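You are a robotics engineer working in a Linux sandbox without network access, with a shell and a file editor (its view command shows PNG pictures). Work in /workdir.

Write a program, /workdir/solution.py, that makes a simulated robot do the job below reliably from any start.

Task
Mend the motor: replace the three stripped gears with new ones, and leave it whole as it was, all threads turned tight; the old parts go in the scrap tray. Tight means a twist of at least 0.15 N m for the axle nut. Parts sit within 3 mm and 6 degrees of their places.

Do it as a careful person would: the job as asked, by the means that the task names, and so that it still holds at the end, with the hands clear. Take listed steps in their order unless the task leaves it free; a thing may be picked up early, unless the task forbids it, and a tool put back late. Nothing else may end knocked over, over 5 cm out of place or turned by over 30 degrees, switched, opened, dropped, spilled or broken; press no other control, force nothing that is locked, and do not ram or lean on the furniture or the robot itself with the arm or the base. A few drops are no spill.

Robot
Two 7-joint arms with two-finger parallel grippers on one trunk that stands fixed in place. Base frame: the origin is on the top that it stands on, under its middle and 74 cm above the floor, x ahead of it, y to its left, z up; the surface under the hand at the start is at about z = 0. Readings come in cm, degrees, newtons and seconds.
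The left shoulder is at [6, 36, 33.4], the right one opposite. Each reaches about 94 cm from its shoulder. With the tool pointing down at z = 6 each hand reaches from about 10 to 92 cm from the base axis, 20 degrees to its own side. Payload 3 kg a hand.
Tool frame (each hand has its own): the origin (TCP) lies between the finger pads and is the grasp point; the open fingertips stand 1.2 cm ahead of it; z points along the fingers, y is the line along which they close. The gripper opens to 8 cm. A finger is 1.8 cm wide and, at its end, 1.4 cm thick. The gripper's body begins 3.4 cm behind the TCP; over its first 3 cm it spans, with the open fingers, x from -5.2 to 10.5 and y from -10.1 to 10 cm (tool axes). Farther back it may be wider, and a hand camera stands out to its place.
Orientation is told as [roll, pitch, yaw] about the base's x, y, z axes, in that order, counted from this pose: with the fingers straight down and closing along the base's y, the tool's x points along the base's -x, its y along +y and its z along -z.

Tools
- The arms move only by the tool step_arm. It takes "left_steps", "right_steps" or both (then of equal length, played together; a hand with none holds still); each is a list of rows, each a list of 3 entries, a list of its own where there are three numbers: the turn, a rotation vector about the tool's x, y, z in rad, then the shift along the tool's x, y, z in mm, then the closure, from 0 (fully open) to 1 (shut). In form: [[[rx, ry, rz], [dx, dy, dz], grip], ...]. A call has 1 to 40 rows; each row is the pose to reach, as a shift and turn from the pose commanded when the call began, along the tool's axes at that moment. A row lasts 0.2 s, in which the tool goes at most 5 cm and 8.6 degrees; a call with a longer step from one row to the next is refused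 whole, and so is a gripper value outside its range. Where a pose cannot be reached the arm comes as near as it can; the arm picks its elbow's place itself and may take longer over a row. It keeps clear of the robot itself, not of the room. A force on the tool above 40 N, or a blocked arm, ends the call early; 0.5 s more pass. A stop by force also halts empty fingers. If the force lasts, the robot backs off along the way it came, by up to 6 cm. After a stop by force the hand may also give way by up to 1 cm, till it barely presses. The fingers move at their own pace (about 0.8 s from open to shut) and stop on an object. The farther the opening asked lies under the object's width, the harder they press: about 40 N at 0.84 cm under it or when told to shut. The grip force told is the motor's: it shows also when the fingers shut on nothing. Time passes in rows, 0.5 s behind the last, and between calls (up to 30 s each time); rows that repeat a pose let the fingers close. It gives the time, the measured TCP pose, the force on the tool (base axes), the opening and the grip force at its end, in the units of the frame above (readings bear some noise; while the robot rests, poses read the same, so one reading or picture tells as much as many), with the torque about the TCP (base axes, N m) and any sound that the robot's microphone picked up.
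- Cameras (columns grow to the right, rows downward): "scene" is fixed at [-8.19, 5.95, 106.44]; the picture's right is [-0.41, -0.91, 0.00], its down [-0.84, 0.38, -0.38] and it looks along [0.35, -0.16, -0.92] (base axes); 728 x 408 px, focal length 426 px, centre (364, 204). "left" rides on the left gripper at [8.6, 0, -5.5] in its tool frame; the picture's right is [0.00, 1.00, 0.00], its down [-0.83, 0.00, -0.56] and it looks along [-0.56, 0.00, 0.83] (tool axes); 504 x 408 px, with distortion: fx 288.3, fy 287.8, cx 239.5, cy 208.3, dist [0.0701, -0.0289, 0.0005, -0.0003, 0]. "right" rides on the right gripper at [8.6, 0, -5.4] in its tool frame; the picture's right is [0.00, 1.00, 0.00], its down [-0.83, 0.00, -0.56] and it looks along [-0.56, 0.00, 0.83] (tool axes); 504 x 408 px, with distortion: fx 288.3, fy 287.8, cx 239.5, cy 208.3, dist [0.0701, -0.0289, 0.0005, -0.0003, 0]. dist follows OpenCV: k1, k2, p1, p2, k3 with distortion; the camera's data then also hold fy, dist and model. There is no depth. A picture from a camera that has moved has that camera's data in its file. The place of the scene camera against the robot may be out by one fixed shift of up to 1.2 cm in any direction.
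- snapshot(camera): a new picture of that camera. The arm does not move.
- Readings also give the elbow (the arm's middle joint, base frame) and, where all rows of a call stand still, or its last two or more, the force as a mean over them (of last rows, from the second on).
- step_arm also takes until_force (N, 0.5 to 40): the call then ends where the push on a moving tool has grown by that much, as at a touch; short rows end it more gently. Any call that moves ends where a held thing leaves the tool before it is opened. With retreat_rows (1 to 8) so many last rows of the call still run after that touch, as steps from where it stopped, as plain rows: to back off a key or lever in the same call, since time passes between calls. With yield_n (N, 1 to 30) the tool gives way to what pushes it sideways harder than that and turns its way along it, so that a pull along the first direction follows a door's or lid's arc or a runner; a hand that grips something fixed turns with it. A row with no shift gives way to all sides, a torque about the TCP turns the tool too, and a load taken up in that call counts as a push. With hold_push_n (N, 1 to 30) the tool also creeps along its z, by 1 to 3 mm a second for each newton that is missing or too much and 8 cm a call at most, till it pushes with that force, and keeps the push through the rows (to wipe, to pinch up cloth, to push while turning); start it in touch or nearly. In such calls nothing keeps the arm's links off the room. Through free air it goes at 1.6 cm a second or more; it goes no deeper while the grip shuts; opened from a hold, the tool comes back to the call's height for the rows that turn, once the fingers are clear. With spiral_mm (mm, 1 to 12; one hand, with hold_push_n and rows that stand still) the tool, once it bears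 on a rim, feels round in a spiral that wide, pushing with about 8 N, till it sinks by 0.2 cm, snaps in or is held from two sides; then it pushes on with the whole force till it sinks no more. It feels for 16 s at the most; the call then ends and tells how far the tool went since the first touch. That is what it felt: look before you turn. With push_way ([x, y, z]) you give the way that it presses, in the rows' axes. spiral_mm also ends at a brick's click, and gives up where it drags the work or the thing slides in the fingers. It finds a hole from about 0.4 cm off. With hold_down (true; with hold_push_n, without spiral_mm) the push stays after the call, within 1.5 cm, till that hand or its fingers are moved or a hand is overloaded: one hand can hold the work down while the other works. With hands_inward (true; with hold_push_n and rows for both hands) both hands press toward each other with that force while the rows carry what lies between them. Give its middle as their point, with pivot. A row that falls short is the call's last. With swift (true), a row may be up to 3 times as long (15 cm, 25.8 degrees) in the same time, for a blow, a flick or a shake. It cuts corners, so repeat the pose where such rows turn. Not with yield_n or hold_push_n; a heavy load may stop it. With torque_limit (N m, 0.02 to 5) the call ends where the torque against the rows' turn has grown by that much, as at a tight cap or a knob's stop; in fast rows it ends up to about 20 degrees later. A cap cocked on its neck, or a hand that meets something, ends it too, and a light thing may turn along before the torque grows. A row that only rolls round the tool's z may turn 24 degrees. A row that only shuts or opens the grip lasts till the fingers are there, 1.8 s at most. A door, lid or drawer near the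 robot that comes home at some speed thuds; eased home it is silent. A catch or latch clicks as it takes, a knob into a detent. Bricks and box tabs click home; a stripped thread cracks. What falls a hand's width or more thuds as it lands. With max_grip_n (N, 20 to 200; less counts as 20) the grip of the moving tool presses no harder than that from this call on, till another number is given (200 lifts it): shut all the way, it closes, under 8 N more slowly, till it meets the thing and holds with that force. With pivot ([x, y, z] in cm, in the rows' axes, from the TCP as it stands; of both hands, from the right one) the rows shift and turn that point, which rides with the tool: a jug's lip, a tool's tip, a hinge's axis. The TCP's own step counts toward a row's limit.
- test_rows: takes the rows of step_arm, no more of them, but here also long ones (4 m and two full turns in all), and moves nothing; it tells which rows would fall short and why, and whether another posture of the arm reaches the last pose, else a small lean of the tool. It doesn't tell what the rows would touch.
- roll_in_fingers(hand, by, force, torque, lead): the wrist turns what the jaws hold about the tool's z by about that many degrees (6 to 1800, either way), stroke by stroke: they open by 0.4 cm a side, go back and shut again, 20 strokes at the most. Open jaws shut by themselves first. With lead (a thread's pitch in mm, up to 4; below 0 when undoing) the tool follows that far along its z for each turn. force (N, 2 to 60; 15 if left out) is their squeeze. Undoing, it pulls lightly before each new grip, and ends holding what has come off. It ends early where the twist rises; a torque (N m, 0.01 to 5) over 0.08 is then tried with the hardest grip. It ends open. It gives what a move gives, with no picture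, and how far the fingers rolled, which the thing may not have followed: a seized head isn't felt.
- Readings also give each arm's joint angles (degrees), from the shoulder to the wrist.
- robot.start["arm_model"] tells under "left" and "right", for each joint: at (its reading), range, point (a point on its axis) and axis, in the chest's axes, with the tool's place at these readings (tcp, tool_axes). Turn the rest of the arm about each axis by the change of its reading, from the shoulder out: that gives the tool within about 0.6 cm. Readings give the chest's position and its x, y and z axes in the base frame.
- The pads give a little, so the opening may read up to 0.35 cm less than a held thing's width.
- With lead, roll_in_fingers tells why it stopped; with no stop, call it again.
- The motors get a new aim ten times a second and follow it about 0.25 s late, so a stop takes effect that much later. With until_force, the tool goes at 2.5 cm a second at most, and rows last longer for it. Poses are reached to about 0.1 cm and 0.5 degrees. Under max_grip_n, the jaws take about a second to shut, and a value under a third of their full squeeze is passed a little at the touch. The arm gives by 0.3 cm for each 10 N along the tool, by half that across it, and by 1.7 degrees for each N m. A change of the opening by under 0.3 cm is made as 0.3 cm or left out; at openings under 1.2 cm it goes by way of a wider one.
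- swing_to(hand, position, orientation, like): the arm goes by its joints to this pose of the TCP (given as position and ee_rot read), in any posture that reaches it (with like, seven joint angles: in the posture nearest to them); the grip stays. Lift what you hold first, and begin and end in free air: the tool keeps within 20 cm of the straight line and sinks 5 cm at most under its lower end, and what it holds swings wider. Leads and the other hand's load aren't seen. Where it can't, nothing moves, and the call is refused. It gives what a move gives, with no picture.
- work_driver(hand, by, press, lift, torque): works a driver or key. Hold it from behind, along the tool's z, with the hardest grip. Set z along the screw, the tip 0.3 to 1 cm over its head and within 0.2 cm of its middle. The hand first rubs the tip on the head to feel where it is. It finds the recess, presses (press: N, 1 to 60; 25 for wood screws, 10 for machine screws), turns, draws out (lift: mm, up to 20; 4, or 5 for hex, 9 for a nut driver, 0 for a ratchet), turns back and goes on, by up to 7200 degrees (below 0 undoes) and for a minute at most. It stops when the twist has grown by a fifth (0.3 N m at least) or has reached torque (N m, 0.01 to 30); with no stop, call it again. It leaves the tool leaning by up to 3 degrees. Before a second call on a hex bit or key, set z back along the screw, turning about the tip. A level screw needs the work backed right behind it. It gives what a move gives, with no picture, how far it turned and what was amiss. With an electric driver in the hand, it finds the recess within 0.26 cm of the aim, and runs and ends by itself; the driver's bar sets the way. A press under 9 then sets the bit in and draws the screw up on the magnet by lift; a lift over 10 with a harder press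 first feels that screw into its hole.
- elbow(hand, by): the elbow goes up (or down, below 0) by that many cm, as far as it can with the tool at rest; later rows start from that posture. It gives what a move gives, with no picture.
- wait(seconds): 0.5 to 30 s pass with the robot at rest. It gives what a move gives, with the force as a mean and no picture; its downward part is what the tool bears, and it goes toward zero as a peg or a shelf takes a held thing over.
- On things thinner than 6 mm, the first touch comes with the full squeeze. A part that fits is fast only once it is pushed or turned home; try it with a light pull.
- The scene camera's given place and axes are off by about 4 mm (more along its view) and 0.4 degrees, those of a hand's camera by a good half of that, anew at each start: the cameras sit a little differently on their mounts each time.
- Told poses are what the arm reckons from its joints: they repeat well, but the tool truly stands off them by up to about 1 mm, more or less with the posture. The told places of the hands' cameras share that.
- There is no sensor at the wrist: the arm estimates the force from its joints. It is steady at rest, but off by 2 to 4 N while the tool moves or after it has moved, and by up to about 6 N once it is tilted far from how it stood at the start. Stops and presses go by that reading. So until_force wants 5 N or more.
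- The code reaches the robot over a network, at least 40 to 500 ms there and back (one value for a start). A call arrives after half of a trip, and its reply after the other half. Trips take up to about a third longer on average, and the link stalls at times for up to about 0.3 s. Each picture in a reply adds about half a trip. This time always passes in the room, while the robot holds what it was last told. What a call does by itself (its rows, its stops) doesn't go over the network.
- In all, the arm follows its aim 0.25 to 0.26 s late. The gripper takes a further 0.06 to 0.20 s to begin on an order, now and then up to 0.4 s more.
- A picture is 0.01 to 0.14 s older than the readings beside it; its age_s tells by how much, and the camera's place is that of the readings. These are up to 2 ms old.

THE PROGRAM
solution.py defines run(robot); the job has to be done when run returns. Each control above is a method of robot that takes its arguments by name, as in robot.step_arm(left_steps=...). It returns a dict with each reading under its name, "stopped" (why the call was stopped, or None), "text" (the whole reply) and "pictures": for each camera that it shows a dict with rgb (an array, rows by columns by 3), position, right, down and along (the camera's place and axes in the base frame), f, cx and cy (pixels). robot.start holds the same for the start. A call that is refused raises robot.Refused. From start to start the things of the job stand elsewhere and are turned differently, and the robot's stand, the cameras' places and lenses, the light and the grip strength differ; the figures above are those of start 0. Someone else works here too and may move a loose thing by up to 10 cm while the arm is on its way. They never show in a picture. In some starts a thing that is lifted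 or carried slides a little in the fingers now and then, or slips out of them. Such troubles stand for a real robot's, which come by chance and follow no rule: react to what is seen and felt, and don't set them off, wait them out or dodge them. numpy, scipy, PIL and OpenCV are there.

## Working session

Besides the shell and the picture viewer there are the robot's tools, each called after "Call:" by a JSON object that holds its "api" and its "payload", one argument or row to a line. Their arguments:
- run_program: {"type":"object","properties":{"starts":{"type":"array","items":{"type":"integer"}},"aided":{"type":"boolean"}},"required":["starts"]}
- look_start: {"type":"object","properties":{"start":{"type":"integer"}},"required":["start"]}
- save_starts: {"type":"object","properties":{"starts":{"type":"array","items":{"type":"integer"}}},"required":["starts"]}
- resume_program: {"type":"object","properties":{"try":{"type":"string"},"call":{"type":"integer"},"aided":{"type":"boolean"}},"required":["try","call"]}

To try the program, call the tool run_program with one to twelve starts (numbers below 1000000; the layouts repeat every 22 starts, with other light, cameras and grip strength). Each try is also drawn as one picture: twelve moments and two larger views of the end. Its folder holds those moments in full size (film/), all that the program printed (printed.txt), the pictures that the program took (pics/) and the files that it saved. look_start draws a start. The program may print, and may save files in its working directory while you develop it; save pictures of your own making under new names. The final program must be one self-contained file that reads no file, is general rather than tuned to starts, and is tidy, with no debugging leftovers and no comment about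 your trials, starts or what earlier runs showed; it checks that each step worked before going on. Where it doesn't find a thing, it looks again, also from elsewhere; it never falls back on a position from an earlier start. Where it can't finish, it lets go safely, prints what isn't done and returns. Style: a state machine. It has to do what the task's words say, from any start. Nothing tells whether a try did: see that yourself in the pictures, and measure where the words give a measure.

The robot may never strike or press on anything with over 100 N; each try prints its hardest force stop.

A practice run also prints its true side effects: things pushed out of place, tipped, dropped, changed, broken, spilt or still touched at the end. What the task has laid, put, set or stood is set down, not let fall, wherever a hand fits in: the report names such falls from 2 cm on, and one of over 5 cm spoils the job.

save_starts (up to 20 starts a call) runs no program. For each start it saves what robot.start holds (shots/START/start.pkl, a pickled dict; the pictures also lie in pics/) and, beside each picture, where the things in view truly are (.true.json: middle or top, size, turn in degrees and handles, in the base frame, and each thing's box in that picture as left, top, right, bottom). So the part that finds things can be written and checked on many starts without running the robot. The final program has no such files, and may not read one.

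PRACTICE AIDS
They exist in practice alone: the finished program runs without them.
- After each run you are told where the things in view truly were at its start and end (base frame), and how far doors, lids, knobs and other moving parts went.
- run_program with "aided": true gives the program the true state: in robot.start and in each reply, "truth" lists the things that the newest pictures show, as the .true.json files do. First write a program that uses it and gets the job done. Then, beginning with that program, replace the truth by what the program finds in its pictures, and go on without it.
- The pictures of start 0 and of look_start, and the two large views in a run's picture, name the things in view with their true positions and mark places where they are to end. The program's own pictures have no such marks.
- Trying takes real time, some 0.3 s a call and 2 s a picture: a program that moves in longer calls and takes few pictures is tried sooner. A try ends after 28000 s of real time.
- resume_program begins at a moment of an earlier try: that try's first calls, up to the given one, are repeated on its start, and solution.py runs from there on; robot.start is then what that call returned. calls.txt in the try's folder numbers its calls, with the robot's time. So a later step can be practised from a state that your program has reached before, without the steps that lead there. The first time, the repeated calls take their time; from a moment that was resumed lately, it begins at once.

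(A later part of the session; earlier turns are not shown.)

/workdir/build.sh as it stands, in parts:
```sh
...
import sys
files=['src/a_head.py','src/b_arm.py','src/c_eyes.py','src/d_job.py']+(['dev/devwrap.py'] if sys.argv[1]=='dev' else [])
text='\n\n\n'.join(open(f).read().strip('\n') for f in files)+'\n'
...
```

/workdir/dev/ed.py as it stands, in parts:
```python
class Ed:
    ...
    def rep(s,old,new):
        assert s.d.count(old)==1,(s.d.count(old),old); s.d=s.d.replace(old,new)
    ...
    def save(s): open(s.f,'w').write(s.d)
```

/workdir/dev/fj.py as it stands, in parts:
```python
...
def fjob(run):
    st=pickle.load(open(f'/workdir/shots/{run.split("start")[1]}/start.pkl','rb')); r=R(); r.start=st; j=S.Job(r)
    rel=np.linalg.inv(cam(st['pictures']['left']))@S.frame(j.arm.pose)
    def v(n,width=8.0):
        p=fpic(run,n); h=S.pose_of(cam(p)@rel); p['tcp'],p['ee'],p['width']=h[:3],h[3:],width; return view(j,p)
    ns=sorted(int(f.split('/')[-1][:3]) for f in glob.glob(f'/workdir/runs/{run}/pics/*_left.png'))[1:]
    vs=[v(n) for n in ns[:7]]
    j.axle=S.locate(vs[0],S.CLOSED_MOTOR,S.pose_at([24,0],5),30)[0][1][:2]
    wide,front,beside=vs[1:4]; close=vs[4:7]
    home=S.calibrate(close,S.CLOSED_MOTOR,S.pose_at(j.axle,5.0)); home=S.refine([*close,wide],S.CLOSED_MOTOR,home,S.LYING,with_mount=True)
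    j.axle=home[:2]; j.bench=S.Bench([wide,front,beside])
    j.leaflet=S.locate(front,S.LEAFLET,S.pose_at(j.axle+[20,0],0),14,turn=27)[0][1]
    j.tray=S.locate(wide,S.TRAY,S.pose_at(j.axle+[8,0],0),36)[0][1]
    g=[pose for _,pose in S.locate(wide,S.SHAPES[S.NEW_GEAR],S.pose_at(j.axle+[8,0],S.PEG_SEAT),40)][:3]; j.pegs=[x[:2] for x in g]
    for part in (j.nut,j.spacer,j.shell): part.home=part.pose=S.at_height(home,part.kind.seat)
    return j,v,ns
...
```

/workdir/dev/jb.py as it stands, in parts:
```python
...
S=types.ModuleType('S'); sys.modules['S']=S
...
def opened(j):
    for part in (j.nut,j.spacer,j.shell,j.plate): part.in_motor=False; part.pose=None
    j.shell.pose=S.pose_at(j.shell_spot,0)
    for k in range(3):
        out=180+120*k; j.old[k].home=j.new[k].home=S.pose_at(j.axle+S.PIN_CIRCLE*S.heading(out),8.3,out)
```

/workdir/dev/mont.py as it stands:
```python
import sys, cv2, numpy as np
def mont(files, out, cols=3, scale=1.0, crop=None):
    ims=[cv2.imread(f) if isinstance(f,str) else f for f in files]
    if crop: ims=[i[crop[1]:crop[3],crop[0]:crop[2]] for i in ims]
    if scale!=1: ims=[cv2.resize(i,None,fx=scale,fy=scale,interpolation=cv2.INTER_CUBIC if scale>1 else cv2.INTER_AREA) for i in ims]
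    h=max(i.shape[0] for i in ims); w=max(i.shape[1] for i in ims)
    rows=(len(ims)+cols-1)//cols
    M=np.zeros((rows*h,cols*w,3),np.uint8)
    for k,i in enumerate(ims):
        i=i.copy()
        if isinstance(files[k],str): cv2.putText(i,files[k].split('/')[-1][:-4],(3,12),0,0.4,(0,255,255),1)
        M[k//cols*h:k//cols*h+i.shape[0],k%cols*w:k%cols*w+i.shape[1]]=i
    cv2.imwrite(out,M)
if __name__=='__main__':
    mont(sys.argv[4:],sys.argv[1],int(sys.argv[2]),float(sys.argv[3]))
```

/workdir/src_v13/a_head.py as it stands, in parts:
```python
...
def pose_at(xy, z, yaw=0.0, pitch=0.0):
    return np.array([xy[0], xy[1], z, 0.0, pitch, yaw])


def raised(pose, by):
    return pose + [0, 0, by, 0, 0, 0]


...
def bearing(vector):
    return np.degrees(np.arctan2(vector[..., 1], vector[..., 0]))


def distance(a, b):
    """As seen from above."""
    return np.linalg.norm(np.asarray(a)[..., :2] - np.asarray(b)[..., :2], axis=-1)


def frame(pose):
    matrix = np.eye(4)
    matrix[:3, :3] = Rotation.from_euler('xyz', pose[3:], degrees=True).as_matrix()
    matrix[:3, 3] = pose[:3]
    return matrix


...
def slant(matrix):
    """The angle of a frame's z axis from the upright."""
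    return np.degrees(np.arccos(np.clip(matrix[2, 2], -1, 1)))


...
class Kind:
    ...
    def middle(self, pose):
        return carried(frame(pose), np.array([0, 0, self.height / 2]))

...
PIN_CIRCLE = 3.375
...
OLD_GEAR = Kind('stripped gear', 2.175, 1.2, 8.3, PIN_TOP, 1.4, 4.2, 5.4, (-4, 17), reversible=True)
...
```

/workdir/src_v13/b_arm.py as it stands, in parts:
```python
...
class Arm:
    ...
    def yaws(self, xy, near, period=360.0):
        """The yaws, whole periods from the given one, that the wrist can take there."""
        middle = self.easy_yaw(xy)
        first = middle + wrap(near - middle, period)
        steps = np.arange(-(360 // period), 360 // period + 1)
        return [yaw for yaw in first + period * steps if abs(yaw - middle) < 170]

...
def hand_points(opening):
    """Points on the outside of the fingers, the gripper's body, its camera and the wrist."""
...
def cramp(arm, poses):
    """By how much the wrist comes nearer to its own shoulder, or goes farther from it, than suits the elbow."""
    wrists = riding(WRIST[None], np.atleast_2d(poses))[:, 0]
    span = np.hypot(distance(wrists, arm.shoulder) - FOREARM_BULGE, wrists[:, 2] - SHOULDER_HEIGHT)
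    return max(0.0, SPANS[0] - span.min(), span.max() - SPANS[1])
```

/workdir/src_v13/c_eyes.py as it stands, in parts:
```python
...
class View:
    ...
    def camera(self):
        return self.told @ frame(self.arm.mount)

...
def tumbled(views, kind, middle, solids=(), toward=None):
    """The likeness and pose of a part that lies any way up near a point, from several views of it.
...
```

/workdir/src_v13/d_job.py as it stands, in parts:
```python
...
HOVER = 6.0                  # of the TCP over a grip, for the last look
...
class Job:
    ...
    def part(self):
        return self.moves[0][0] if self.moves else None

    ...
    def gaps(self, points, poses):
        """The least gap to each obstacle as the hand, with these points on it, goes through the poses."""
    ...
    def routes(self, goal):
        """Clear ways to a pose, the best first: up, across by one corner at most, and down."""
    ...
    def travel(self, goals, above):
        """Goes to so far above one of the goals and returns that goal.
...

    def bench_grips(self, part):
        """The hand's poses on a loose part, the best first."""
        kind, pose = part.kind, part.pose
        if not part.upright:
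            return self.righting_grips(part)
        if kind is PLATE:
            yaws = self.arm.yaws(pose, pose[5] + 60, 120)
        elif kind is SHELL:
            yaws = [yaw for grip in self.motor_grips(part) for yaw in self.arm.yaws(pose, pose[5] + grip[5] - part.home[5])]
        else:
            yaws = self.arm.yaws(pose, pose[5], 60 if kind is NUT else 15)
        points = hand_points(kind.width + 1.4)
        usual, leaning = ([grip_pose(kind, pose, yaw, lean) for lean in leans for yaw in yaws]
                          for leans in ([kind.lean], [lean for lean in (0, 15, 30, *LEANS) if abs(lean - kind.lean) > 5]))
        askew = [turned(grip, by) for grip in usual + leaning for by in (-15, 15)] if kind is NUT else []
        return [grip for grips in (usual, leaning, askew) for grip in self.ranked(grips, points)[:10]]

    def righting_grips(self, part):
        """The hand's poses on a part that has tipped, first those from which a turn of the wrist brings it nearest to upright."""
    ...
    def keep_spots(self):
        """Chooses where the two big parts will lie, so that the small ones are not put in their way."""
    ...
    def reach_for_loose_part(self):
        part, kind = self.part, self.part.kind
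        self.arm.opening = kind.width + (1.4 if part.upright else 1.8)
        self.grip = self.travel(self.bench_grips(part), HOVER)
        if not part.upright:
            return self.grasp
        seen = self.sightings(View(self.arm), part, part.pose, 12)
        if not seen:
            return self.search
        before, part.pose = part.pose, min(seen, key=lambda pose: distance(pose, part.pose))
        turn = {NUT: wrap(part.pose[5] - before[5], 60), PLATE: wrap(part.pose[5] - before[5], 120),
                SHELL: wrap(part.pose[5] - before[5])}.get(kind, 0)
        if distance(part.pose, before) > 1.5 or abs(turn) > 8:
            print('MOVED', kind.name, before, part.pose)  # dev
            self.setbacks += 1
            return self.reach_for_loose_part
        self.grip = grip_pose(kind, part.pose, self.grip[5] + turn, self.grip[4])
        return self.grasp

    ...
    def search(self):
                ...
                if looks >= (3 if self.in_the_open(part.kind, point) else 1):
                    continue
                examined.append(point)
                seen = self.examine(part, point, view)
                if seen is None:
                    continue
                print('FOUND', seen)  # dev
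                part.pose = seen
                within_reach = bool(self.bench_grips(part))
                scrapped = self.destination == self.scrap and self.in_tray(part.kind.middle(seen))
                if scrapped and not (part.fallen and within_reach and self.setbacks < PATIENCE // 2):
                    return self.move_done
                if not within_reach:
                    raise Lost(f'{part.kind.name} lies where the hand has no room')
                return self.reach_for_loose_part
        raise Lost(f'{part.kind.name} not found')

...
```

Call:
{"api": "run_program", "payload": {
  "starts": [422,423,424,425,426,427,428,429,431,433,443,450]
}}

```text
start 422: the program ran to its end; ended at 908 s after 364 calls; force stops 0; side effects: none; picture: runs/049_start422/film.png
truly, at the start (base frame, cm): planet gear middle [23.6, -14.4, 2.9], turned -95.0 degrees; planet gear middle [22.9, -21.8, 2.9], turned -64.0 degrees; planet gear middle [22.2, -29.3, 2.9], turned -33.0 degrees; hub shell middle [15.0, 2.0, 9.0], turned -90.0 degrees; axle nut middle [15.0, 2.0, 14.9], turned -90.0 degrees; mot scrap top [24.6, 22.5, 0.4], turned -101.0 degrees; hub motor leaflet middle [44.0, 2.0, 13.3], turned -90.0 degrees
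truly, at the end (base frame, cm): hub shell middle [15.0, 2.0, 9.0], turned -90.0 degrees; axle nut middle [15.0, 2.0, 14.9], turned 132.0 degrees; stripped gear middle [26.2, 19.8, 1.0], turned -15.0 degrees; stripped gear middle [24.7, 25.0, 1.0], turned -45.0 degrees; stripped gear middle [23.4, 15.9, 1.0], turned -95.0 degrees; mot scrap top [24.6, 22.5, 0.4], turned -101.0 degrees; hub motor core middle [15.0, 2.0, 8.0], turned -90.0 degrees; scrap tray middle [24.6, 22.5, 1.5], turned -101.0 degrees; hub motor leaflet middle [44.0, 2.0, 13.3], turned -90.0 degrees; gear board middle [22.9, -21.8, 1.5], turned -95.0 degrees
The motor is mended.

start 423: the program ran to its end; ended at 2126 s after 931 calls; force stops 0; side effects: none; picture: runs/049_start423/film.png
truly, at the start (base frame, cm): planet gear middle [27.3, -24.5, 2.9], turned -103.0 degrees; planet gear middle [25.7, -31.8, 2.9], turned -72.0 degrees; planet gear middle [24.0, -39.1, 2.9], turned -41.0 degrees; hub shell middle [15.0, -8.0, 9.0], turned -90.0 degrees; axle spacer middle [15.0, -8.0, 13.6], turned -90.0 degrees; axle nut middle [15.0, -8.0, 14.9], turned -90.0 degrees; mot scrap top [23.1, 17.3, 0.4], turned -88.0 degrees; yellow lead middle [38.2, -57.6, 0.3]; green lead middle [30.3, -57.5, 0.3]; hub motor leaflet middle [45.1, -6.3, 13.3], turned -85.0 degrees; white lead middle [45.9, -56.0, 0.3]; blue lead middle [22.6, -57.6, 0.3]; yellow plug middle [36.1, -67.1, 0.6], turned 0.0 degrees; green plug middle [32.3, -67.1, 0.6], turned 0.0 degrees; yellow plug middle [40.1, -67.1, 0.6], turned 0.0 degrees; white plug middle [43.9, -65.6, 0.6], turned 0.0 degrees
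truly, at the end (base frame, cm): planet gear middle [27.3, -24.5, 2.9], turned -103.0 degrees; planet gear middle [25.7, -31.8, 2.9], turned -72.0 degrees; planet gear middle [24.0, -39.1, 2.9], turned -41.0 degrees; hub shell middle [39.9, 26.0, 4.0], turned -31.0 degrees; axle spacer middle [55.8, 41.9, 0.7], turned -8.0 degrees; axle nut middle [53.9, 46.0, 0.6], turned -3.0 degrees; stripped gear middle [11.5, -7.6, 10.5], turned -176.0 degrees; stripped gear middle [16.7, -10.9, 8.9], turned -60.0 degrees; stripped gear middle [16.7, -5.1, 8.9], turned 60.0 degrees; yellow t-shirt middle [33.0, 43.5, 3.1], its own corners (two of the hem, then the upper outer ends) [[27.1, 41.7, 0.1], [32.2, 46.4, 0.1], [44.0, 43.1, 0.1], [35.5, 40.2, 0.1]], the middle of its top edge [33.0, 37.1, 3.2], 18% lying open
lift: the part has left the fingers
lift: the part has left the fingers
reach_for_loose_part: no way leads there
reach_for_loose_part: no way leads there
search: stripped gear not found
search: stripped gear not found
Not done: scrap stripped gear, scrap stripped gear, scrap stripped gear, fit new gear, fit new gear, fit new gear, fit retaining plate, fit hub shell, fit spacer, fit axle nut

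start 424: the program ran to its end; ended at 951 s after 386 calls; force stops 0; side effects: none; picture: runs/049_start424/film.png
truly, at the start (base frame, cm): planet gear middle [24.9, -26.1, 2.9], turned -82.0 degrees; planet gear middle [26.0, -33.6, 2.9], turned -51.0 degrees; planet gear middle [27.0, -41.0, 2.9], turned -20.0 degrees; hub shell middle [15.0, -8.0, 9.0], turned -90.0 degrees; axle nut middle [15.0, -8.0, 14.9], turned -90.0 degrees; mot scrap top [20.5, 17.9, 0.4], turned -106.0 degrees; hub motor leaflet middle [44.4, -8.2, 13.3], turned -90.0 degrees; white lead middle [45.9, -56.0, 0.3]; yellow lead middle [38.2, -57.6, 0.3]; white plug middle [43.9, -65.6, 0.6], turned 0.0 degrees; white plug middle [47.9, -65.6, 0.6], turned 0.0 degrees; yellow plug middle [40.1, -67.1, 0.6], turned 0.0 degrees; green lead middle [30.3, -57.5, 0.3]; yellow plug middle [36.1, -67.1, 0.6], turned 0.0 degrees
truly, at the end (base frame, cm): hub shell middle [15.0, -8.0, 9.0], turned -90.0 degrees; stripped gear middle [18.5, 11.4, 1.0], turned -105.0 degrees; stripped gear middle [22.6, 19.8, 1.0], turned -15.0 degrees; stripped gear middle [16.0, 16.9, 1.0], turned -5.0 degrees; mot scrap top [20.5, 17.9, 0.4], turned -106.0 degrees; scrap tray middle [20.5, 17.9, 1.5], turned -106.0 degrees; hub motor core middle [15.0, -8.0, 8.0], turned -90.0 degrees; hub motor leaflet middle [44.4, -8.2, 13.3], turned -90.0 degrees; yellow t-shirt middle [33.1, 44.1, 3.5], its own corners (two of the hem, then the upper outer ends) [[27.1, 41.7, 0.1], [32.2, 46.4, 0.1], [43.9, 43.1, 0.1], [35.5, 40.3, 0.1]], the middle of its top edge [34.7, 41.9, 7.6], 17% lying open
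scrap: the tray is not seen in its place
grasp: the part has left the fingers
The motor is mended.

start 425: the program ran to its end; ended at 938 s after 359 calls; force stops 0; side effects: none; picture: runs/049_start425/film.png
truly, at the start (base frame, cm): planet gear middle [27.0, -22.8, 2.9], turned -100.0 degrees; planet gear middle [25.7, -30.2, 2.9], turned -69.0 degrees; planet gear middle [24.4, -37.6, 2.9], turned -38.0 degrees; hub shell middle [15.0, -8.0, 9.0], turned -90.0 degrees; axle nut middle [15.0, -8.0, 14.9], turned -90.0 degrees; mot scrap top [18.2, 17.6, 0.4], turned -115.0 degrees; hub motor leaflet middle [43.8, -6.0, 13.3], turned -91.0 degrees; gear board middle [25.7, -30.2, 1.5], turned -100.0 degrees; green lead middle [30.3, -57.5, 0.3]; yellow lead middle [38.2, -57.6, 0.3]; blue lead middle [22.6, -57.6, 0.3]; white lead middle [45.9, -56.0, 0.3]
truly, at the end (base frame, cm): hub shell middle [15.0, -8.0, 9.0], turned -90.0 degrees; axle nut middle [15.0, -8.0, 14.9], turned -108.0 degrees; stripped gear middle [18.6, 14.9, 1.0], turned -31.0 degrees; stripped gear middle [15.3, 11.5, 1.0], turned -120.0 degrees; stripped gear middle [18.8, 20.3, 1.0], turned -50.0 degrees; mot scrap top [18.2, 17.6, 0.4], turned -115.0 degrees; scrap tray middle [18.2, 17.6, 1.5], turned -115.0 degrees; hub motor core middle [15.0, -8.0, 8.0], turned -90.0 degrees; hub motor leaflet middle [43.8, -6.0, 13.3], turned -91.0 degrees; yellow t-shirt middle [33.1, 44.1, 3.5], its own corners (two of the hem, then the upper outer ends) [[27.1, 41.7, 0.1], [32.2, 46.4, 0.1], [43.9, 43.1, 0.1], [35.5, 40.3, 0.1]], the middle of its top edge [34.7, 41.9, 7.6], 17% lying open
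The motor is mended.

start 426: the program ran to its end; ended at 951 s after 353 calls; force stops 0; side effects: none; picture: runs/049_start426/film.png
truly, at the start (base frame, cm): planet gear middle [22.4, -14.7, 2.9], turned -88.0 degrees; planet gear middle [22.7, -22.2, 2.9], turned -57.0 degrees; planet gear middle [23.0, -29.7, 2.9], turned -26.0 degrees; hub shell middle [15.0, 2.0, 9.0], turned -90.0 degrees; axle nut middle [15.0, 2.0, 14.9], turned -90.0 degrees; mot scrap top [24.4, 27.1, 0.4], turned -101.0 degrees; hub motor leaflet middle [45.4, 4.9, 13.3], turned -91.0 degrees
truly, at the end (base frame, cm): hub shell middle [15.0, 2.0, 9.0], turned -90.0 degrees; axle nut middle [15.0, 2.0, 14.9], turned 71.0 degrees; stripped gear middle [25.9, 26.8, 1.0], turned -15.0 degrees; stripped gear middle [23.1, 20.6, 1.0], turned -106.0 degrees; stripped gear middle [23.1, 32.4, 1.0], turned -35.0 degrees; mot scrap top [24.4, 27.1, 0.4], turned -101.0 degrees; scrap tray middle [24.4, 27.1, 1.5], turned -101.0 degrees; hub motor core middle [15.0, 2.0, 8.0], turned -90.0 degrees; hub motor leaflet middle [45.4, 4.9, 13.3], turned -91.0 degrees; yellow t-shirt middle [33.1, 54.1, 3.5], its own corners (two of the hem, then the upper outer ends) [[27.1, 51.7, 0.1], [32.2, 56.4, 0.1], [43.9, 53.1, 0.1], [35.6, 50.2, 0.1]], the middle of its top edge [34.7, 51.9, 7.6], 17% lying open
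The motor is mended.

start 427: the program ran to its end; ended at 995 s after 386 calls; force stops 0; side effects: none; picture: runs/049_start427/film.png
truly, at the start (base frame, cm): planet gear middle [22.9, -20.7, 2.9], turned -93.0 degrees; planet gear middle [22.5, -28.2, 2.9], turned -62.0 degrees; planet gear middle [22.1, -35.7, 2.9], turned -31.0 degrees; hub shell middle [15.0, -8.0, 9.0], turned -90.0 degrees; axle nut middle [15.0, -8.0, 14.9], turned -90.0 degrees; mot scrap top [22.4, 16.1, 0.4], turned -98.0 degrees; hub motor leaflet middle [43.0, -7.0, 13.3], turned -88.0 degrees
truly, at the end (base frame, cm): hub shell middle [15.0, -8.0, 9.0], turned -90.0 degrees; axle nut middle [15.0, -8.0, 14.9], turned -109.0 degrees; stripped gear middle [23.7, 13.6, 1.0], turned -1.0 degrees; stripped gear middle [21.5, 9.4, 1.0], turned -105.0 degrees; stripped gear middle [20.6, 18.7, 1.0], turned -5.0 degrees; mot scrap top [22.4, 16.1, 0.4], turned -98.0 degrees; scrap tray middle [22.4, 16.1, 1.5], turned -98.0 degrees; hub motor core middle [15.0, -8.0, 8.0], turned -90.0 degrees; hub motor leaflet middle [43.1, -7.4, 13.3], turned -88.0 degrees; gear board middle [22.5, -28.2, 1.5], turned -93.0 degrees; yellow t-shirt middle [33.1, 44.1, 3.5], its own corners (two of the hem, then the upper outer ends) [[27.1, 41.7, 0.1], [32.2, 46.4, 0.1], [43.9, 43.1, 0.1], [35.6, 40.2, 0.1]], the middle of its top edge [34.7, 41.9, 7.6], 17% lying open
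The motor is mended.

start 428: the program ran to its end; ended at 1326 s after 575 calls; force stops 0; side effects: none; picture: runs/049_start428/film.png
truly, at the start (base frame, cm): planet gear middle [20.5, -3.2, 2.9], turned -80.0 degrees; planet gear middle [21.8, -10.6, 2.9], turned -49.0 degrees; planet gear middle [23.2, -18.0, 2.9], turned -18.0 degrees; hub shell middle [15.0, 12.0, 9.0], turned -90.0 degrees; axle nut middle [15.0, 12.0, 14.9], turned -90.0 degrees; mot scrap top [25.0, 32.9, 0.4], turned -92.0 degrees; hub motor leaflet middle [43.3, 12.2, 13.3], turned -90.0 degrees; yellow t-shirt middle [33.1, 64.1, 3.5], its own corners (two of the hem, then the upper outer ends) [[27.1, 61.7, 0.1], [32.2, 66.4, 0.1], [43.9, 63.1, 0.1], [35.5, 60.3, 0.1]], the middle of its top edge [34.7, 61.9, 7.6], 17% lying open
truly, at the end (base frame, cm): planet gear middle [11.6, 12.0, 8.9], turned -153.0 degrees; planet gear middle [16.7, 9.1, 8.9], turned 153.0 degrees; planet gear middle [16.7, 14.9, 8.9], turned 20.0 degrees; hub shell middle [15.0, 12.0, 9.0], turned -90.0 degrees; axle spacer middle [15.0, 12.0, 13.6], turned -98.0 degrees; axle nut middle [15.0, 12.0, 14.9], turned 70.0 degrees; stripped gear middle [26.9, 35.2, 1.0], turned -164.0 degrees; stripped gear middle [24.9, 30.6, 1.0], turned 20.0 degrees; stripped gear middle [24.8, 30.6, 2.2], turned 120.0 degrees; mot scrap top [25.0, 32.9, 0.4], turned -92.0 degrees; scrap tray middle [25.0, 32.9, 1.5], turned -92.0 degrees; hub motor leaflet middle [43.4, 13.0, 13.3], turned -90.0 degrees; hub motor core middle [15.0, 12.0, 8.0], turned -90.0 degrees; yellow t-shirt middle [33.1, 64.1, 3.5], its own corners (two of the hem, then the upper outer ends) [[27.1, 61.7, 0.1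], [32.2, 66.4, 0.1], [43.9, 63.1, 0.1], [35.5, 60.3, 0.1]], the middle of its top edge [34.7, 61.9, 7.6], 17% lying open
scrap: something lies in the way
lift: the part has left the fingers
set_aside: stopped in row 16 (right hand): the arm was blocked (forearm on something outside); the commanded pose is now the measured one
lift: the part has left the fingers
The motor is mended.

start 429: the program ran to its end; ended at 899 s after 361 calls; force stops 0; side effects: none; picture: runs/049_start429/film.png
truly, at the start (base frame, cm): planet gear middle [23.5, -13.9, 2.9], turned -90.0 degrees; planet gear middle [23.5, -21.4, 2.9], turned -59.0 degrees; planet gear middle [23.6, -28.9, 2.9], turned -28.0 degrees; hub shell middle [15.0, 2.0, 9.0], turned -90.0 degrees; axle nut middle [15.0, 2.0, 14.9], turned -90.0 degrees; mot scrap top [25.9, 27.8, 0.4], turned -91.0 degrees; hub motor leaflet middle [45.6, 1.9, 13.3], turned -85.0 degrees
truly, at the end (base frame, cm): hub shell middle [15.0, 2.0, 9.0], turned -90.0 degrees; axle nut middle [15.0, 2.0, 14.9], turned 71.0 degrees; stripped gear middle [27.3, 25.4, 1.0], turned 0.0 degrees; stripped gear middle [25.7, 21.0, 1.0], turned -90.0 degrees; stripped gear middle [25.6, 31.2, 1.0], turned -65.0 degrees; mot scrap top [25.9, 27.8, 0.4], turned -91.0 degrees; scrap tray middle [25.9, 27.8, 1.5], turned -91.0 degrees; hub motor core middle [15.0, 2.0, 8.0], turned -90.0 degrees; hub motor leaflet middle [45.6, 1.9, 13.3], turned -85.0 degrees; yellow t-shirt middle [33.1, 54.1, 3.5], its own corners (two of the hem, then the upper outer ends) [[27.1, 51.7, 0.1], [32.2, 56.4, 0.1], [43.9, 53.1, 0.1], [35.6, 50.2, 0.1]], the middle of its top edge [34.7, 51.9, 7.6], 17% lying open
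The motor is mended.

start 431: the program ran to its end; ended at 1098 s after 400 calls; force stops 0; side effects: none; picture: runs/049_start431/film.png
truly, at the start (base frame, cm): planet gear middle [27.0, -25.3, 2.9], turned -108.0 degrees; planet gear middle [24.7, -32.5, 2.9], turned -77.0 degrees; planet gear middle [22.3, -39.6, 2.9], turned -46.0 degrees; hub shell middle [15.0, -8.0, 9.0], turned -90.0 degrees; axle spacer middle [15.0, -8.0, 13.6], turned -90.0 degrees; axle nut middle [15.0, -8.0, 14.9], turned -90.0 degrees; hub motor leaflet middle [44.7, -7.0, 13.3], turned -86.0 degrees; yellow lead middle [38.2, -57.6, 0.3]; green lead middle [30.3, -57.5, 0.3]; white lead middle [45.9, -56.0, 0.3]; blue lead middle [22.6, -57.6, 0.3]; yellow plug middle [36.1, -67.1, 0.6], turned 0.0 degrees; green plug middle [32.3, -67.1, 0.6], turned 0.0 degrees; yellow plug middle [40.1, -67.1, 0.6], turned 0.0 degrees; green plug middle [28.3, -67.1, 0.6], turned 0.0 degrees; white plug middle [43.9, -65.6, 0.6], turned 0.0 degrees
truly, at the end (base frame, cm): hub shell middle [15.0, -8.0, 9.0], turned -90.0 degrees; stripped gear middle [22.7, 10.9, 1.0], turned -15.0 degrees; stripped gear middle [18.4, 7.3, 1.0], turned -105.0 degrees; stripped gear middle [17.6, 12.3, 1.0], turned -35.0 degrees; mot scrap top [20.0, 13.9, 0.4], turned -104.0 degrees; scrap tray middle [20.0, 13.9, 1.5], turned -104.0 degrees; hub motor core middle [15.0, -8.0, 8.0], turned -90.0 degrees; hub motor leaflet middle [44.7, -7.0, 13.3], turned -86.0 degrees
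set_aside: no way leads there
The motor is mended.

start 433: the program ran to its end; ended at 1025 s after 360 calls; force stops 0; side effects: none; picture: runs/049_start433/film.png
truly, at the start (base frame, cm): planet gear middle [23.2, -14.5, 2.9], turned -88.0 degrees; planet gear middle [23.5, -22.0, 2.9], turned -57.0 degrees; planet gear middle [23.7, -29.5, 2.9], turned -26.0 degrees; hub shell middle [15.0, 2.0, 9.0], turned -90.0 degrees; axle nut middle [15.0, 2.0, 14.9], turned -90.0 degrees; mot scrap top [23.5, 27.6, 0.4], turned -98.0 degrees; hub motor leaflet middle [44.0, 3.9, 13.3], turned -87.0 degrees
truly, at the end (base frame, cm): hub shell middle [15.0, 2.0, 9.0], turned -90.0 degrees; axle nut middle [15.0, 2.0, 14.9], turned 71.0 degrees; stripped gear middle [25.0, 25.0, 1.0], turned -15.0 degrees; stripped gear middle [27.5, 31.6, 1.0], turned -16.0 degrees; stripped gear middle [22.9, 21.2, 1.0], turned -80.0 degrees; mot scrap top [23.5, 27.6, 0.4], turned -98.0 degrees; scrap tray middle [23.5, 27.6, 1.5], turned -98.0 degrees; hub motor core middle [15.0, 2.0, 8.0], turned -90.0 degrees; hub motor leaflet middle [44.0, 3.9, 13.3], turned -87.0 degrees; yellow t-shirt middle [33.1, 54.1, 3.5], its own corners (two of the hem, then the upper outer ends) [[27.1, 51.7, 0.1], [32.2, 56.4, 0.1], [43.9, 53.1, 0.1], [35.6, 50.2, 0.1]], the middle of its top edge [34.7, 51.9, 7.6], 17% lying open
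The motor is mended.

start 443: the program ran to its end; ended at 1004 s after 380 calls; force stops 0; side effects: none; picture: runs/049_start443/film.png
truly, at the start (base frame, cm): planet gear middle [21.3, -15.4, 2.9], turned -92.0 degrees; planet gear middle [21.0, -22.9, 2.9], turned -61.0 degrees; planet gear middle [20.8, -30.3, 2.9], turned -30.0 degrees; hub shell middle [15.0, 2.0, 9.0], turned -90.0 degrees; axle nut middle [15.0, 2.0, 14.9], turned -90.0 degrees; mot scrap top [19.9, 27.4, 0.4], turned -97.0 degrees; hub motor leaflet middle [44.1, 2.6, 13.3], turned -75.0 degrees
truly, at the end (base frame, cm): hub shell middle [15.0, 2.0, 9.0], turned -90.0 degrees; axle nut middle [15.0, 2.0, 14.9], turned 70.0 degrees; stripped gear middle [19.3, 23.1, 1.0], turned -91.0 degrees; stripped gear middle [23.5, 31.4, 1.0], turned -16.0 degrees; stripped gear middle [19.0, 23.8, 2.2], turned -65.0 degrees; mot scrap top [19.9, 27.4, 0.4], turned -97.0 degrees; scrap tray middle [19.9, 27.4, 1.5], turned -97.0 degrees; hub motor core middle [15.0, 2.0, 8.0], turned -90.0 degrees; hub motor leaflet middle [44.1, 2.6, 13.3], turned -75.0 degrees; yellow t-shirt middle [33.1, 54.1, 3.5], its own corners (two of the hem, then the upper outer ends) [[27.1, 51.7, 0.1], [32.2, 56.4, 0.1], [43.9, 53.1, 0.1], [35.6, 50.2, 0.1]], the middle of its top edge [34.7, 51.9, 7.6], 17% lying open
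The motor is mended.

start 450: the program ran to its end; ended at 1011 s after 414 calls; force stops 0; side effects: none; picture: runs/049_start450/film.png
truly, at the start (base frame, cm): planet gear middle [20.5, -3.2, 2.9], turned -80.0 degrees; planet gear middle [21.8, -10.6, 2.9], turned -49.0 degrees; planet gear middle [23.2, -18.0, 2.9], turned -18.0 degrees; hub shell middle [15.0, 12.0, 9.0], turned -90.0 degrees; axle nut middle [15.0, 12.0, 14.9], turned -90.0 degrees; mot scrap top [25.0, 32.9, 0.4], turned -92.0 degrees; hub motor leaflet middle [43.3, 12.2, 13.3], turned -90.0 degrees; yellow t-shirt middle [33.1, 64.1, 3.5], its own corners (two of the hem, then the upper outer ends) [[27.1, 61.7, 0.1], [32.2, 66.4, 0.1], [43.9, 63.1, 0.1], [35.5, 60.3, 0.1]], the middle of its top edge [34.7, 61.9, 7.6], 17% lying open
truly, at the end (base frame, cm): planet gear middle [11.6, 12.0, 8.9], turned -7.0 degrees; planet gear middle [16.7, 9.1, 8.9], turned 154.0 degrees; planet gear middle [16.7, 14.9, 8.9], turned 7.0 degrees; hub shell middle [15.0, 12.0, 9.0], turned -90.0 degrees; axle spacer middle [15.0, 12.0, 13.6], turned -100.0 degrees; axle nut middle [15.0, 12.0, 14.9], turned 69.0 degrees; stripped gear middle [27.1, 35.2, 1.0], turned -165.0 degrees; stripped gear middle [23.4, 30.7, 1.0], turned -175.0 degrees; stripped gear middle [24.9, 26.0, 1.0], turned 90.0 degrees; mot scrap top [25.0, 32.9, 0.4], turned -92.0 degrees; scrap tray middle [25.0, 32.9, 1.5], turned -92.0 degrees; hub motor leaflet middle [43.7, 12.9, 13.3], turned -89.0 degrees; hub motor core middle [15.0, 12.0, 8.0], turned -90.0 degrees; yellow t-shirt middle [33.1, 64.1, 3.5], its own corners (two of the hem, then the upper outer ends) [[27.1, 61.7, 0.1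], [32.2, 66.4, 0.1], [43.9, 63.1, 0.1], [35.5, 60.3, 0.1]], the middle of its top edge [34.7, 61.9, 7.6], 17% lying open
The motor is mended.
```

```bash
cd /workdir; ls runs/049_start423/pics/*_left.png | sed 's/.*\///;s/_left.png//' | tr '\n' ' ' | cut -c1-400; echo; sed -n 108,200p runs/049_start423/calls.txt | awk '{printf "%s:%s ", $1, substr($4,1,4)}'; f=""; for s in 424 431; do f="$f $(ls runs/049_start$s/pics/*_left.png | tail -2 | head -1)"; done; python3 dev/mont.py /tmp/m.png 4 0.7 $f $(ls runs/049_start423/pics/*_left.png | sed -n 22,35p)
```

```text
000 009 013 019 024 029 035 040 045 062 068 074 085 092 098 114 125 131 137 141 152 158 164 182 187 191 195 200 204 214 218 223 227 231 237 242 247 252 256 261 264 267 271 274 283 287 290 293 298 301 304 307 311 316 320 324 327 332 336 341 346 351 355 360 364 368 374 379 383 388 392 397 401 406 411 416 420 425 430 435 439 444 448 452 456 460 464 469 473 477 481 484 488 492 495 499 503 507 512 517 

108:elbo 109:test 110:step 111:step 112:snap 113:step 114:step 115:step 116:step 117:step 118:snap 119:test 120:step 121:snap 122:elbo 123:test 124:step 125:step 126:step 127:step 128:test 129:step 130:step 131:step 132:snap 133:elbo 134:test 135:step 136:step 137:snap 138:step 139:step 140:step 141:step 142:step 143:snap 144:elbo 145:test 146:step 147:step 148:step 149:step 150:step 151:test 152:step 153:step 154:step 155:step 156:test 157:step 158:test 159:step 160:snap 161:elbo 162:test 163:step 164:snap 165:test 166:step 167:step 168:snap 169:elbo 170:test 171:step 172:snap 173:elbo 174:test 175:step 176:snap 177:elbo 178:test 179:step 180:snap 181:elbo 182:test 183:test 184:test 185:step 186:swin 187:test 188:step 189:snap 190:elbo 191:test 192:step 193:snap 194:elbo 195:test 196:step 197:step 198:snap 199:elbo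 200:test 
```

View /tmp/m.png

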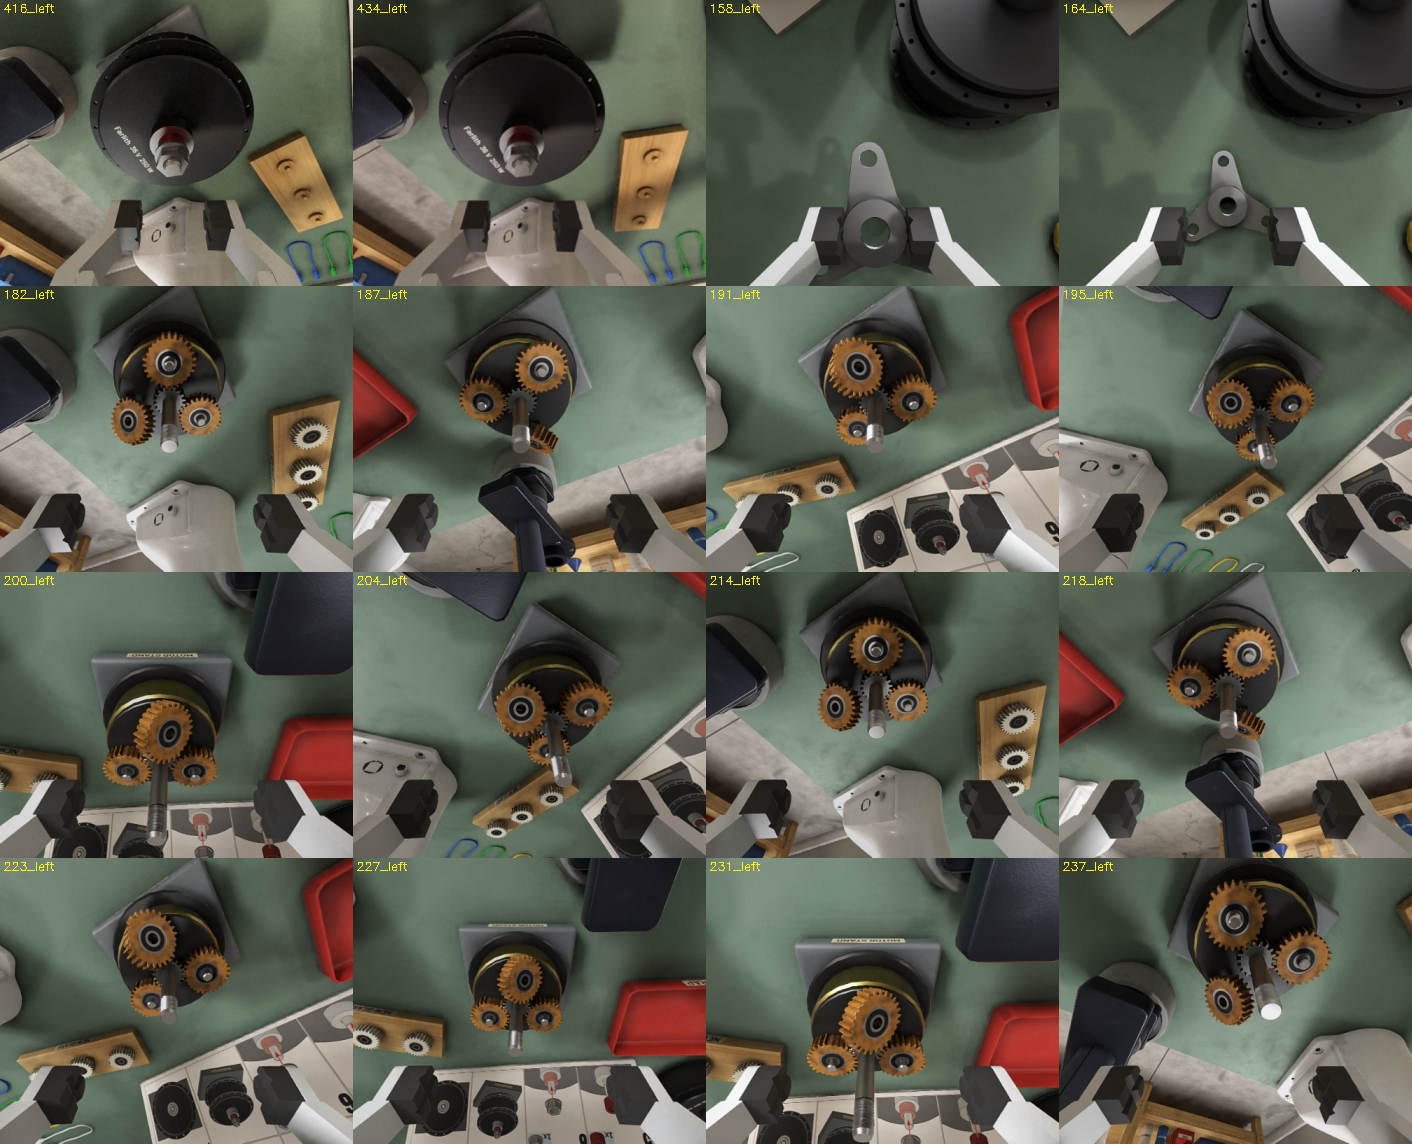

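```bash
cd /workdir/dev && sed -i 's#    st=pickle.load(open(f.*start.pkl.,.rb.)); r=R()#    st=pickle.load(open(f"/workdir/shots/{run.split(chr(116))[-1]}/start.pkl","rb")); r=R()#' fj.py && cat > t74.py <<'EOF'
from fj import *
j,v,ns=fjob('049_start423'); j.keep_spots(); j.shell_spot=j.kept[j.shell][:2]; opened(j); j.surveyed=True
for g in j.old: g.pose=g.home
g=j.old[0]; g.in_motor=False; g.fallen=True; j.moves=[(g,j.scrap)]
vs=[v(200),v(204)]
sc,p=S.tumbled(vs,S.OLD_GEAR,np.array([11.5,-7.6,10.0]),[j.axle_solid],toward=v(195).camera[:3,3])
M=S.frame(p); print(sc,p,S.OLD_GEAR.middle(p),S.slant(M),S.bearing(M[:3,2])); g.pose=p
gs=j.bench_grips(g); print(len(gs))
j.arm.opening=6.0
for x in gs: print(x, round(j.gaps(S.hand_points(6.0),[S.raised(x,b) for b in np.linspace(0,6,4)]).min(),2), round(S.cramp(j.arm,x),1), len(list(S.islice(j.routes(S.raised(x,6)),3))))
pickle.dump(p,open('/tmp/p423.pkl','wb'))
place=S.OLD_GEAR.middle(p)
for dz in (0,0.4,0.8,1.2):
  for lean in (0,15,30,45,-19):
    print(dz,lean,[round(float(j.gaps(S.hand_points(6.0),[S.raised(S.pose_at(place,place[2]+dz,yaw,lean),b) for b in np.linspace(0,6,4)]).min()),1) for yaw in range(-270,90,30)])
EOF
```

```text
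(no output)
```

Call:
{"api": "save_starts", "payload": {
  "starts": [423,427,428,450,431]
}}

```text
shots/423: start.pkl, pics/000_scene.true.json, pics/000_right.true.json, pics/000_left.true.json
shots/427: start.pkl, pics/000_scene.true.json, pics/000_right.true.json, pics/000_left.true.json
shots/428: start.pkl, pics/000_scene.true.json, pics/000_right.true.json, pics/000_left.true.json
shots/450: start.pkl, pics/000_scene.true.json, pics/000_right.true.json, pics/000_left.true.json
shots/431: start.pkl, pics/000_scene.true.json, pics/000_right.true.json, pics/000_left.true.json
```

```bash
cd /workdir/dev && python3 t74.py
```

```text
0.4057220368389356 [  11.92   -7.87    9.97   37.97  -13.61 -129.59] [11.7  -7.55 10.43] 39.984793716018515 123.63080078127848
1
[ 11.42  -7.12  11.12   0.   -19.    18.63] 0.6 0.0 3
0 0 [-1.2, -1.4, -0.2, -0.4, -0.9, -1.2, -1.2, -1.4, -0.2, -0.4, -0.9, -1.2]
0 15 [-1.5, -0.8, -1.2, 0.3, -0.6, -1.4, -1.4, -0.7, -0.6, -1.1, -1.2, -0.8]
0 30 [-1.4, -2.3, -2.6, -1.9, -0.2, -1.5, -1.4, -0.3, -0.5, -1.3, -0.8, -0.5]
0 45 [-1.4, -2.1, -2.0, -1.7, -0.7, -2.3, -2.9, -0.5, -0.3, -1.1, -0.5, -0.8]
0 -19 [-1.4, -0.5, -0.6, -1.2, -1.1, -0.7, -1.5, -1.6, -2.8, -0.7, 0.1, -1.5]
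0.4 0 [-1.2, -1.4, -0.2, -0.4, -0.9, -1.2, -1.2, -1.4, -0.2, -0.4, -0.9, -1.2]
0.4 15 [-1.5, -0.8, -1.2, 0.3, -0.3, -1.4, -1.4, -0.7, -0.6, -1.1, -1.2, -0.8]
0.4 30 [-1.4, -2.3, -2.6, -1.9, -0.2, -1.5, -1.4, -0.1, -0.5, -1.3, -0.8, -0.5]
0.4 45 [-1.4, -2.1, -2.0, -1.7, -0.3, -2.3, -2.9, -0.5, -0.3, -1.1, -0.5, -0.8]
0.4 -19 [-1.4, -0.5, -0.6, -1.2, -1.1, -0.7, -1.5, -1.2, -2.8, -0.6, 0.1, -1.5]
0.8 0 [-1.2, -1.3, -0.2, -0.4, -0.9, -1.2, -1.2, -1.3, -0.2, -0.4, -0.9, -1.2]
0.8 15 [-1.5, -0.8, -1.2, 0.3, -0.1, -1.4, -1.4, -0.7, -0.6, -1.1, -1.2, -0.8]
0.8 30 [-1.4, -2.3, -2.6, -1.9, -0.2, -1.5, -1.4, -0.1, -0.5, -1.3, -0.8, -0.5]
0.8 45 [-1.4, -2.1, -2.0, -1.7, -0.1, -2.3, -2.9, -0.5, -0.3, -1.1, -0.5, -0.7]
0.8 -19 [-1.4, -0.5, -0.6, -1.2, -1.1, -0.7, -1.5, -0.9, -2.8, -0.6, 0.1, -1.5]
1.2 0 [-1.2, -0.9, -0.2, -0.4, -0.9, -1.2, -1.2, -0.9, -0.2, -0.4, -0.9, -1.2]
1.2 15 [-1.5, -0.8, -1.2, 0.3, -0.1, -1.4, -1.4, -0.7, -0.6, -1.1, -1.2, -0.8]
1.2 30 [-1.4, -2.3, -2.6, -1.9, -0.2, -1.5, -1.4, -0.1, -0.5, -1.3, -0.8, -0.5]
1.2 45 [-1.4, -2.1, -2.0, -1.7, -0.1, -2.3, -2.9, -0.3, -0.3, -1.1, -0.5, -0.3]
1.2 -19 [-1.4, -0.5, -0.6, -1.2, -1.1, -0.7, -1.5, -0.9, -2.8, -0.4, 0.1, -1.5]
```

```bash
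cd /workdir && cat > /tmp/e.py <<'EOF'
import sys; sys.path.insert(0,'/workdir/dev')
from ed import Ed
e=Ed('d_job.py')
e.rep('''    def bench_grips(self, part):
        """The hand's poses on a loose part, the best first."""
        kind, pose = part.kind, part.pose
        if not part.upright:
            return self.righting_grips(part)
''','''    def loose_grips(self, part):
        """The hand's poses on a loose part, the best first."""
        return self.carrier_grips(part) + (self.bench_grips(part) if part.upright else self.righting_grips(part))

    def carrier_grips(self, part):
        """For a gear that has come to rest in the open motor, the poses with the gripper's flat side toward the axle."""
        middle = part.kind.middle(part.pose)
        if part.pin is None or distance(middle, self.axle) > PIN_CIRCLE + 1.2:
            return []
        outward = bearing(middle[:2] - self.axle)
        z = max(middle[2] + (0.8 if part.upright else 0.2), part.kind.seat + part.kind.grip_height)
        return [pose_at(middle, z, yaw) for off in (0, 10, -10) for yaw in self.arm.yaws(middle, outward + off)]

    def bench_grips(self, part):
        """The hand's poses on a loose part that stands upright, the best first."""
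        kind, pose = part.kind, part.pose
''')
e.rep("self.grip = self.travel(self.bench_grips(part), HOVER)","self.grip = self.travel(self.loose_grips(part), HOVER)")
e.rep("within_reach = bool(self.bench_grips(part))","within_reach = bool(self.loose_grips(part))")
e.save()
EOF
python3 /tmp/e.py && grep -n "bench_grips" src/*.py && ./build.sh dev; cat dev/sum.sh dev/lg.sh; cat dev/tr.py | head -30
```

```text
src/d_job.py:236:        return self.carrier_grips(part) + (self.bench_grips(part) if part.upright else self.righting_grips(part))
src/d_job.py:247:    def bench_grips(self, part):
#!/bin/bash
# sum.sh runprefix : the notable lines of each log
for d in runs/$1*; do echo "== $d $(grep -c '^STATE' $d/log.txt) states, t=$(grep '^  # ' $d/log.txt | tail -1 | awk '{print $3}')"; awk '/^STATE/{s=$2" "$3} /^  # /{n=$2} !/^(  #|   pic|   test|STATE|  \.|SPIRAL)/{print "  ["n" "s"] "$0}' $d/log.txt | sed 's/np.float64//g' | cut -c1-${2:-170}; done
#!/bin/bash
# lg.sh run from to
awk -v a=$2 -v b=$3 '/^  # /{n=$2} n>=a && n<=b' runs/$1/log.txt | grep -v '^   test' | sed "s/{'until_force': \([0-9]*\)}/uf\1/; s/stopped in row//; s/ (left hand)//; s/ (right hand)//; s/np.float64//g; s/\\['stops so far.*//" | cut -c1-${4:-170}
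import sys,glob,pickle
d=sys.argv[1]; names=sys.argv[2:]
for f in sorted(glob.glob(d+'/s*.pkl')):
    p=pickle.load(open(f,'rb'))
    print(f.split('/')[-1][:-4], [ (t['name'][:6],[round(x,2) for x in t.get('centre',t.get('top'))],round(t.get('yaw',0),1),round(t.get('tilt',0),1)) for t in (p['truth'] or []) if any(n in t['name'] for n in names)])
```

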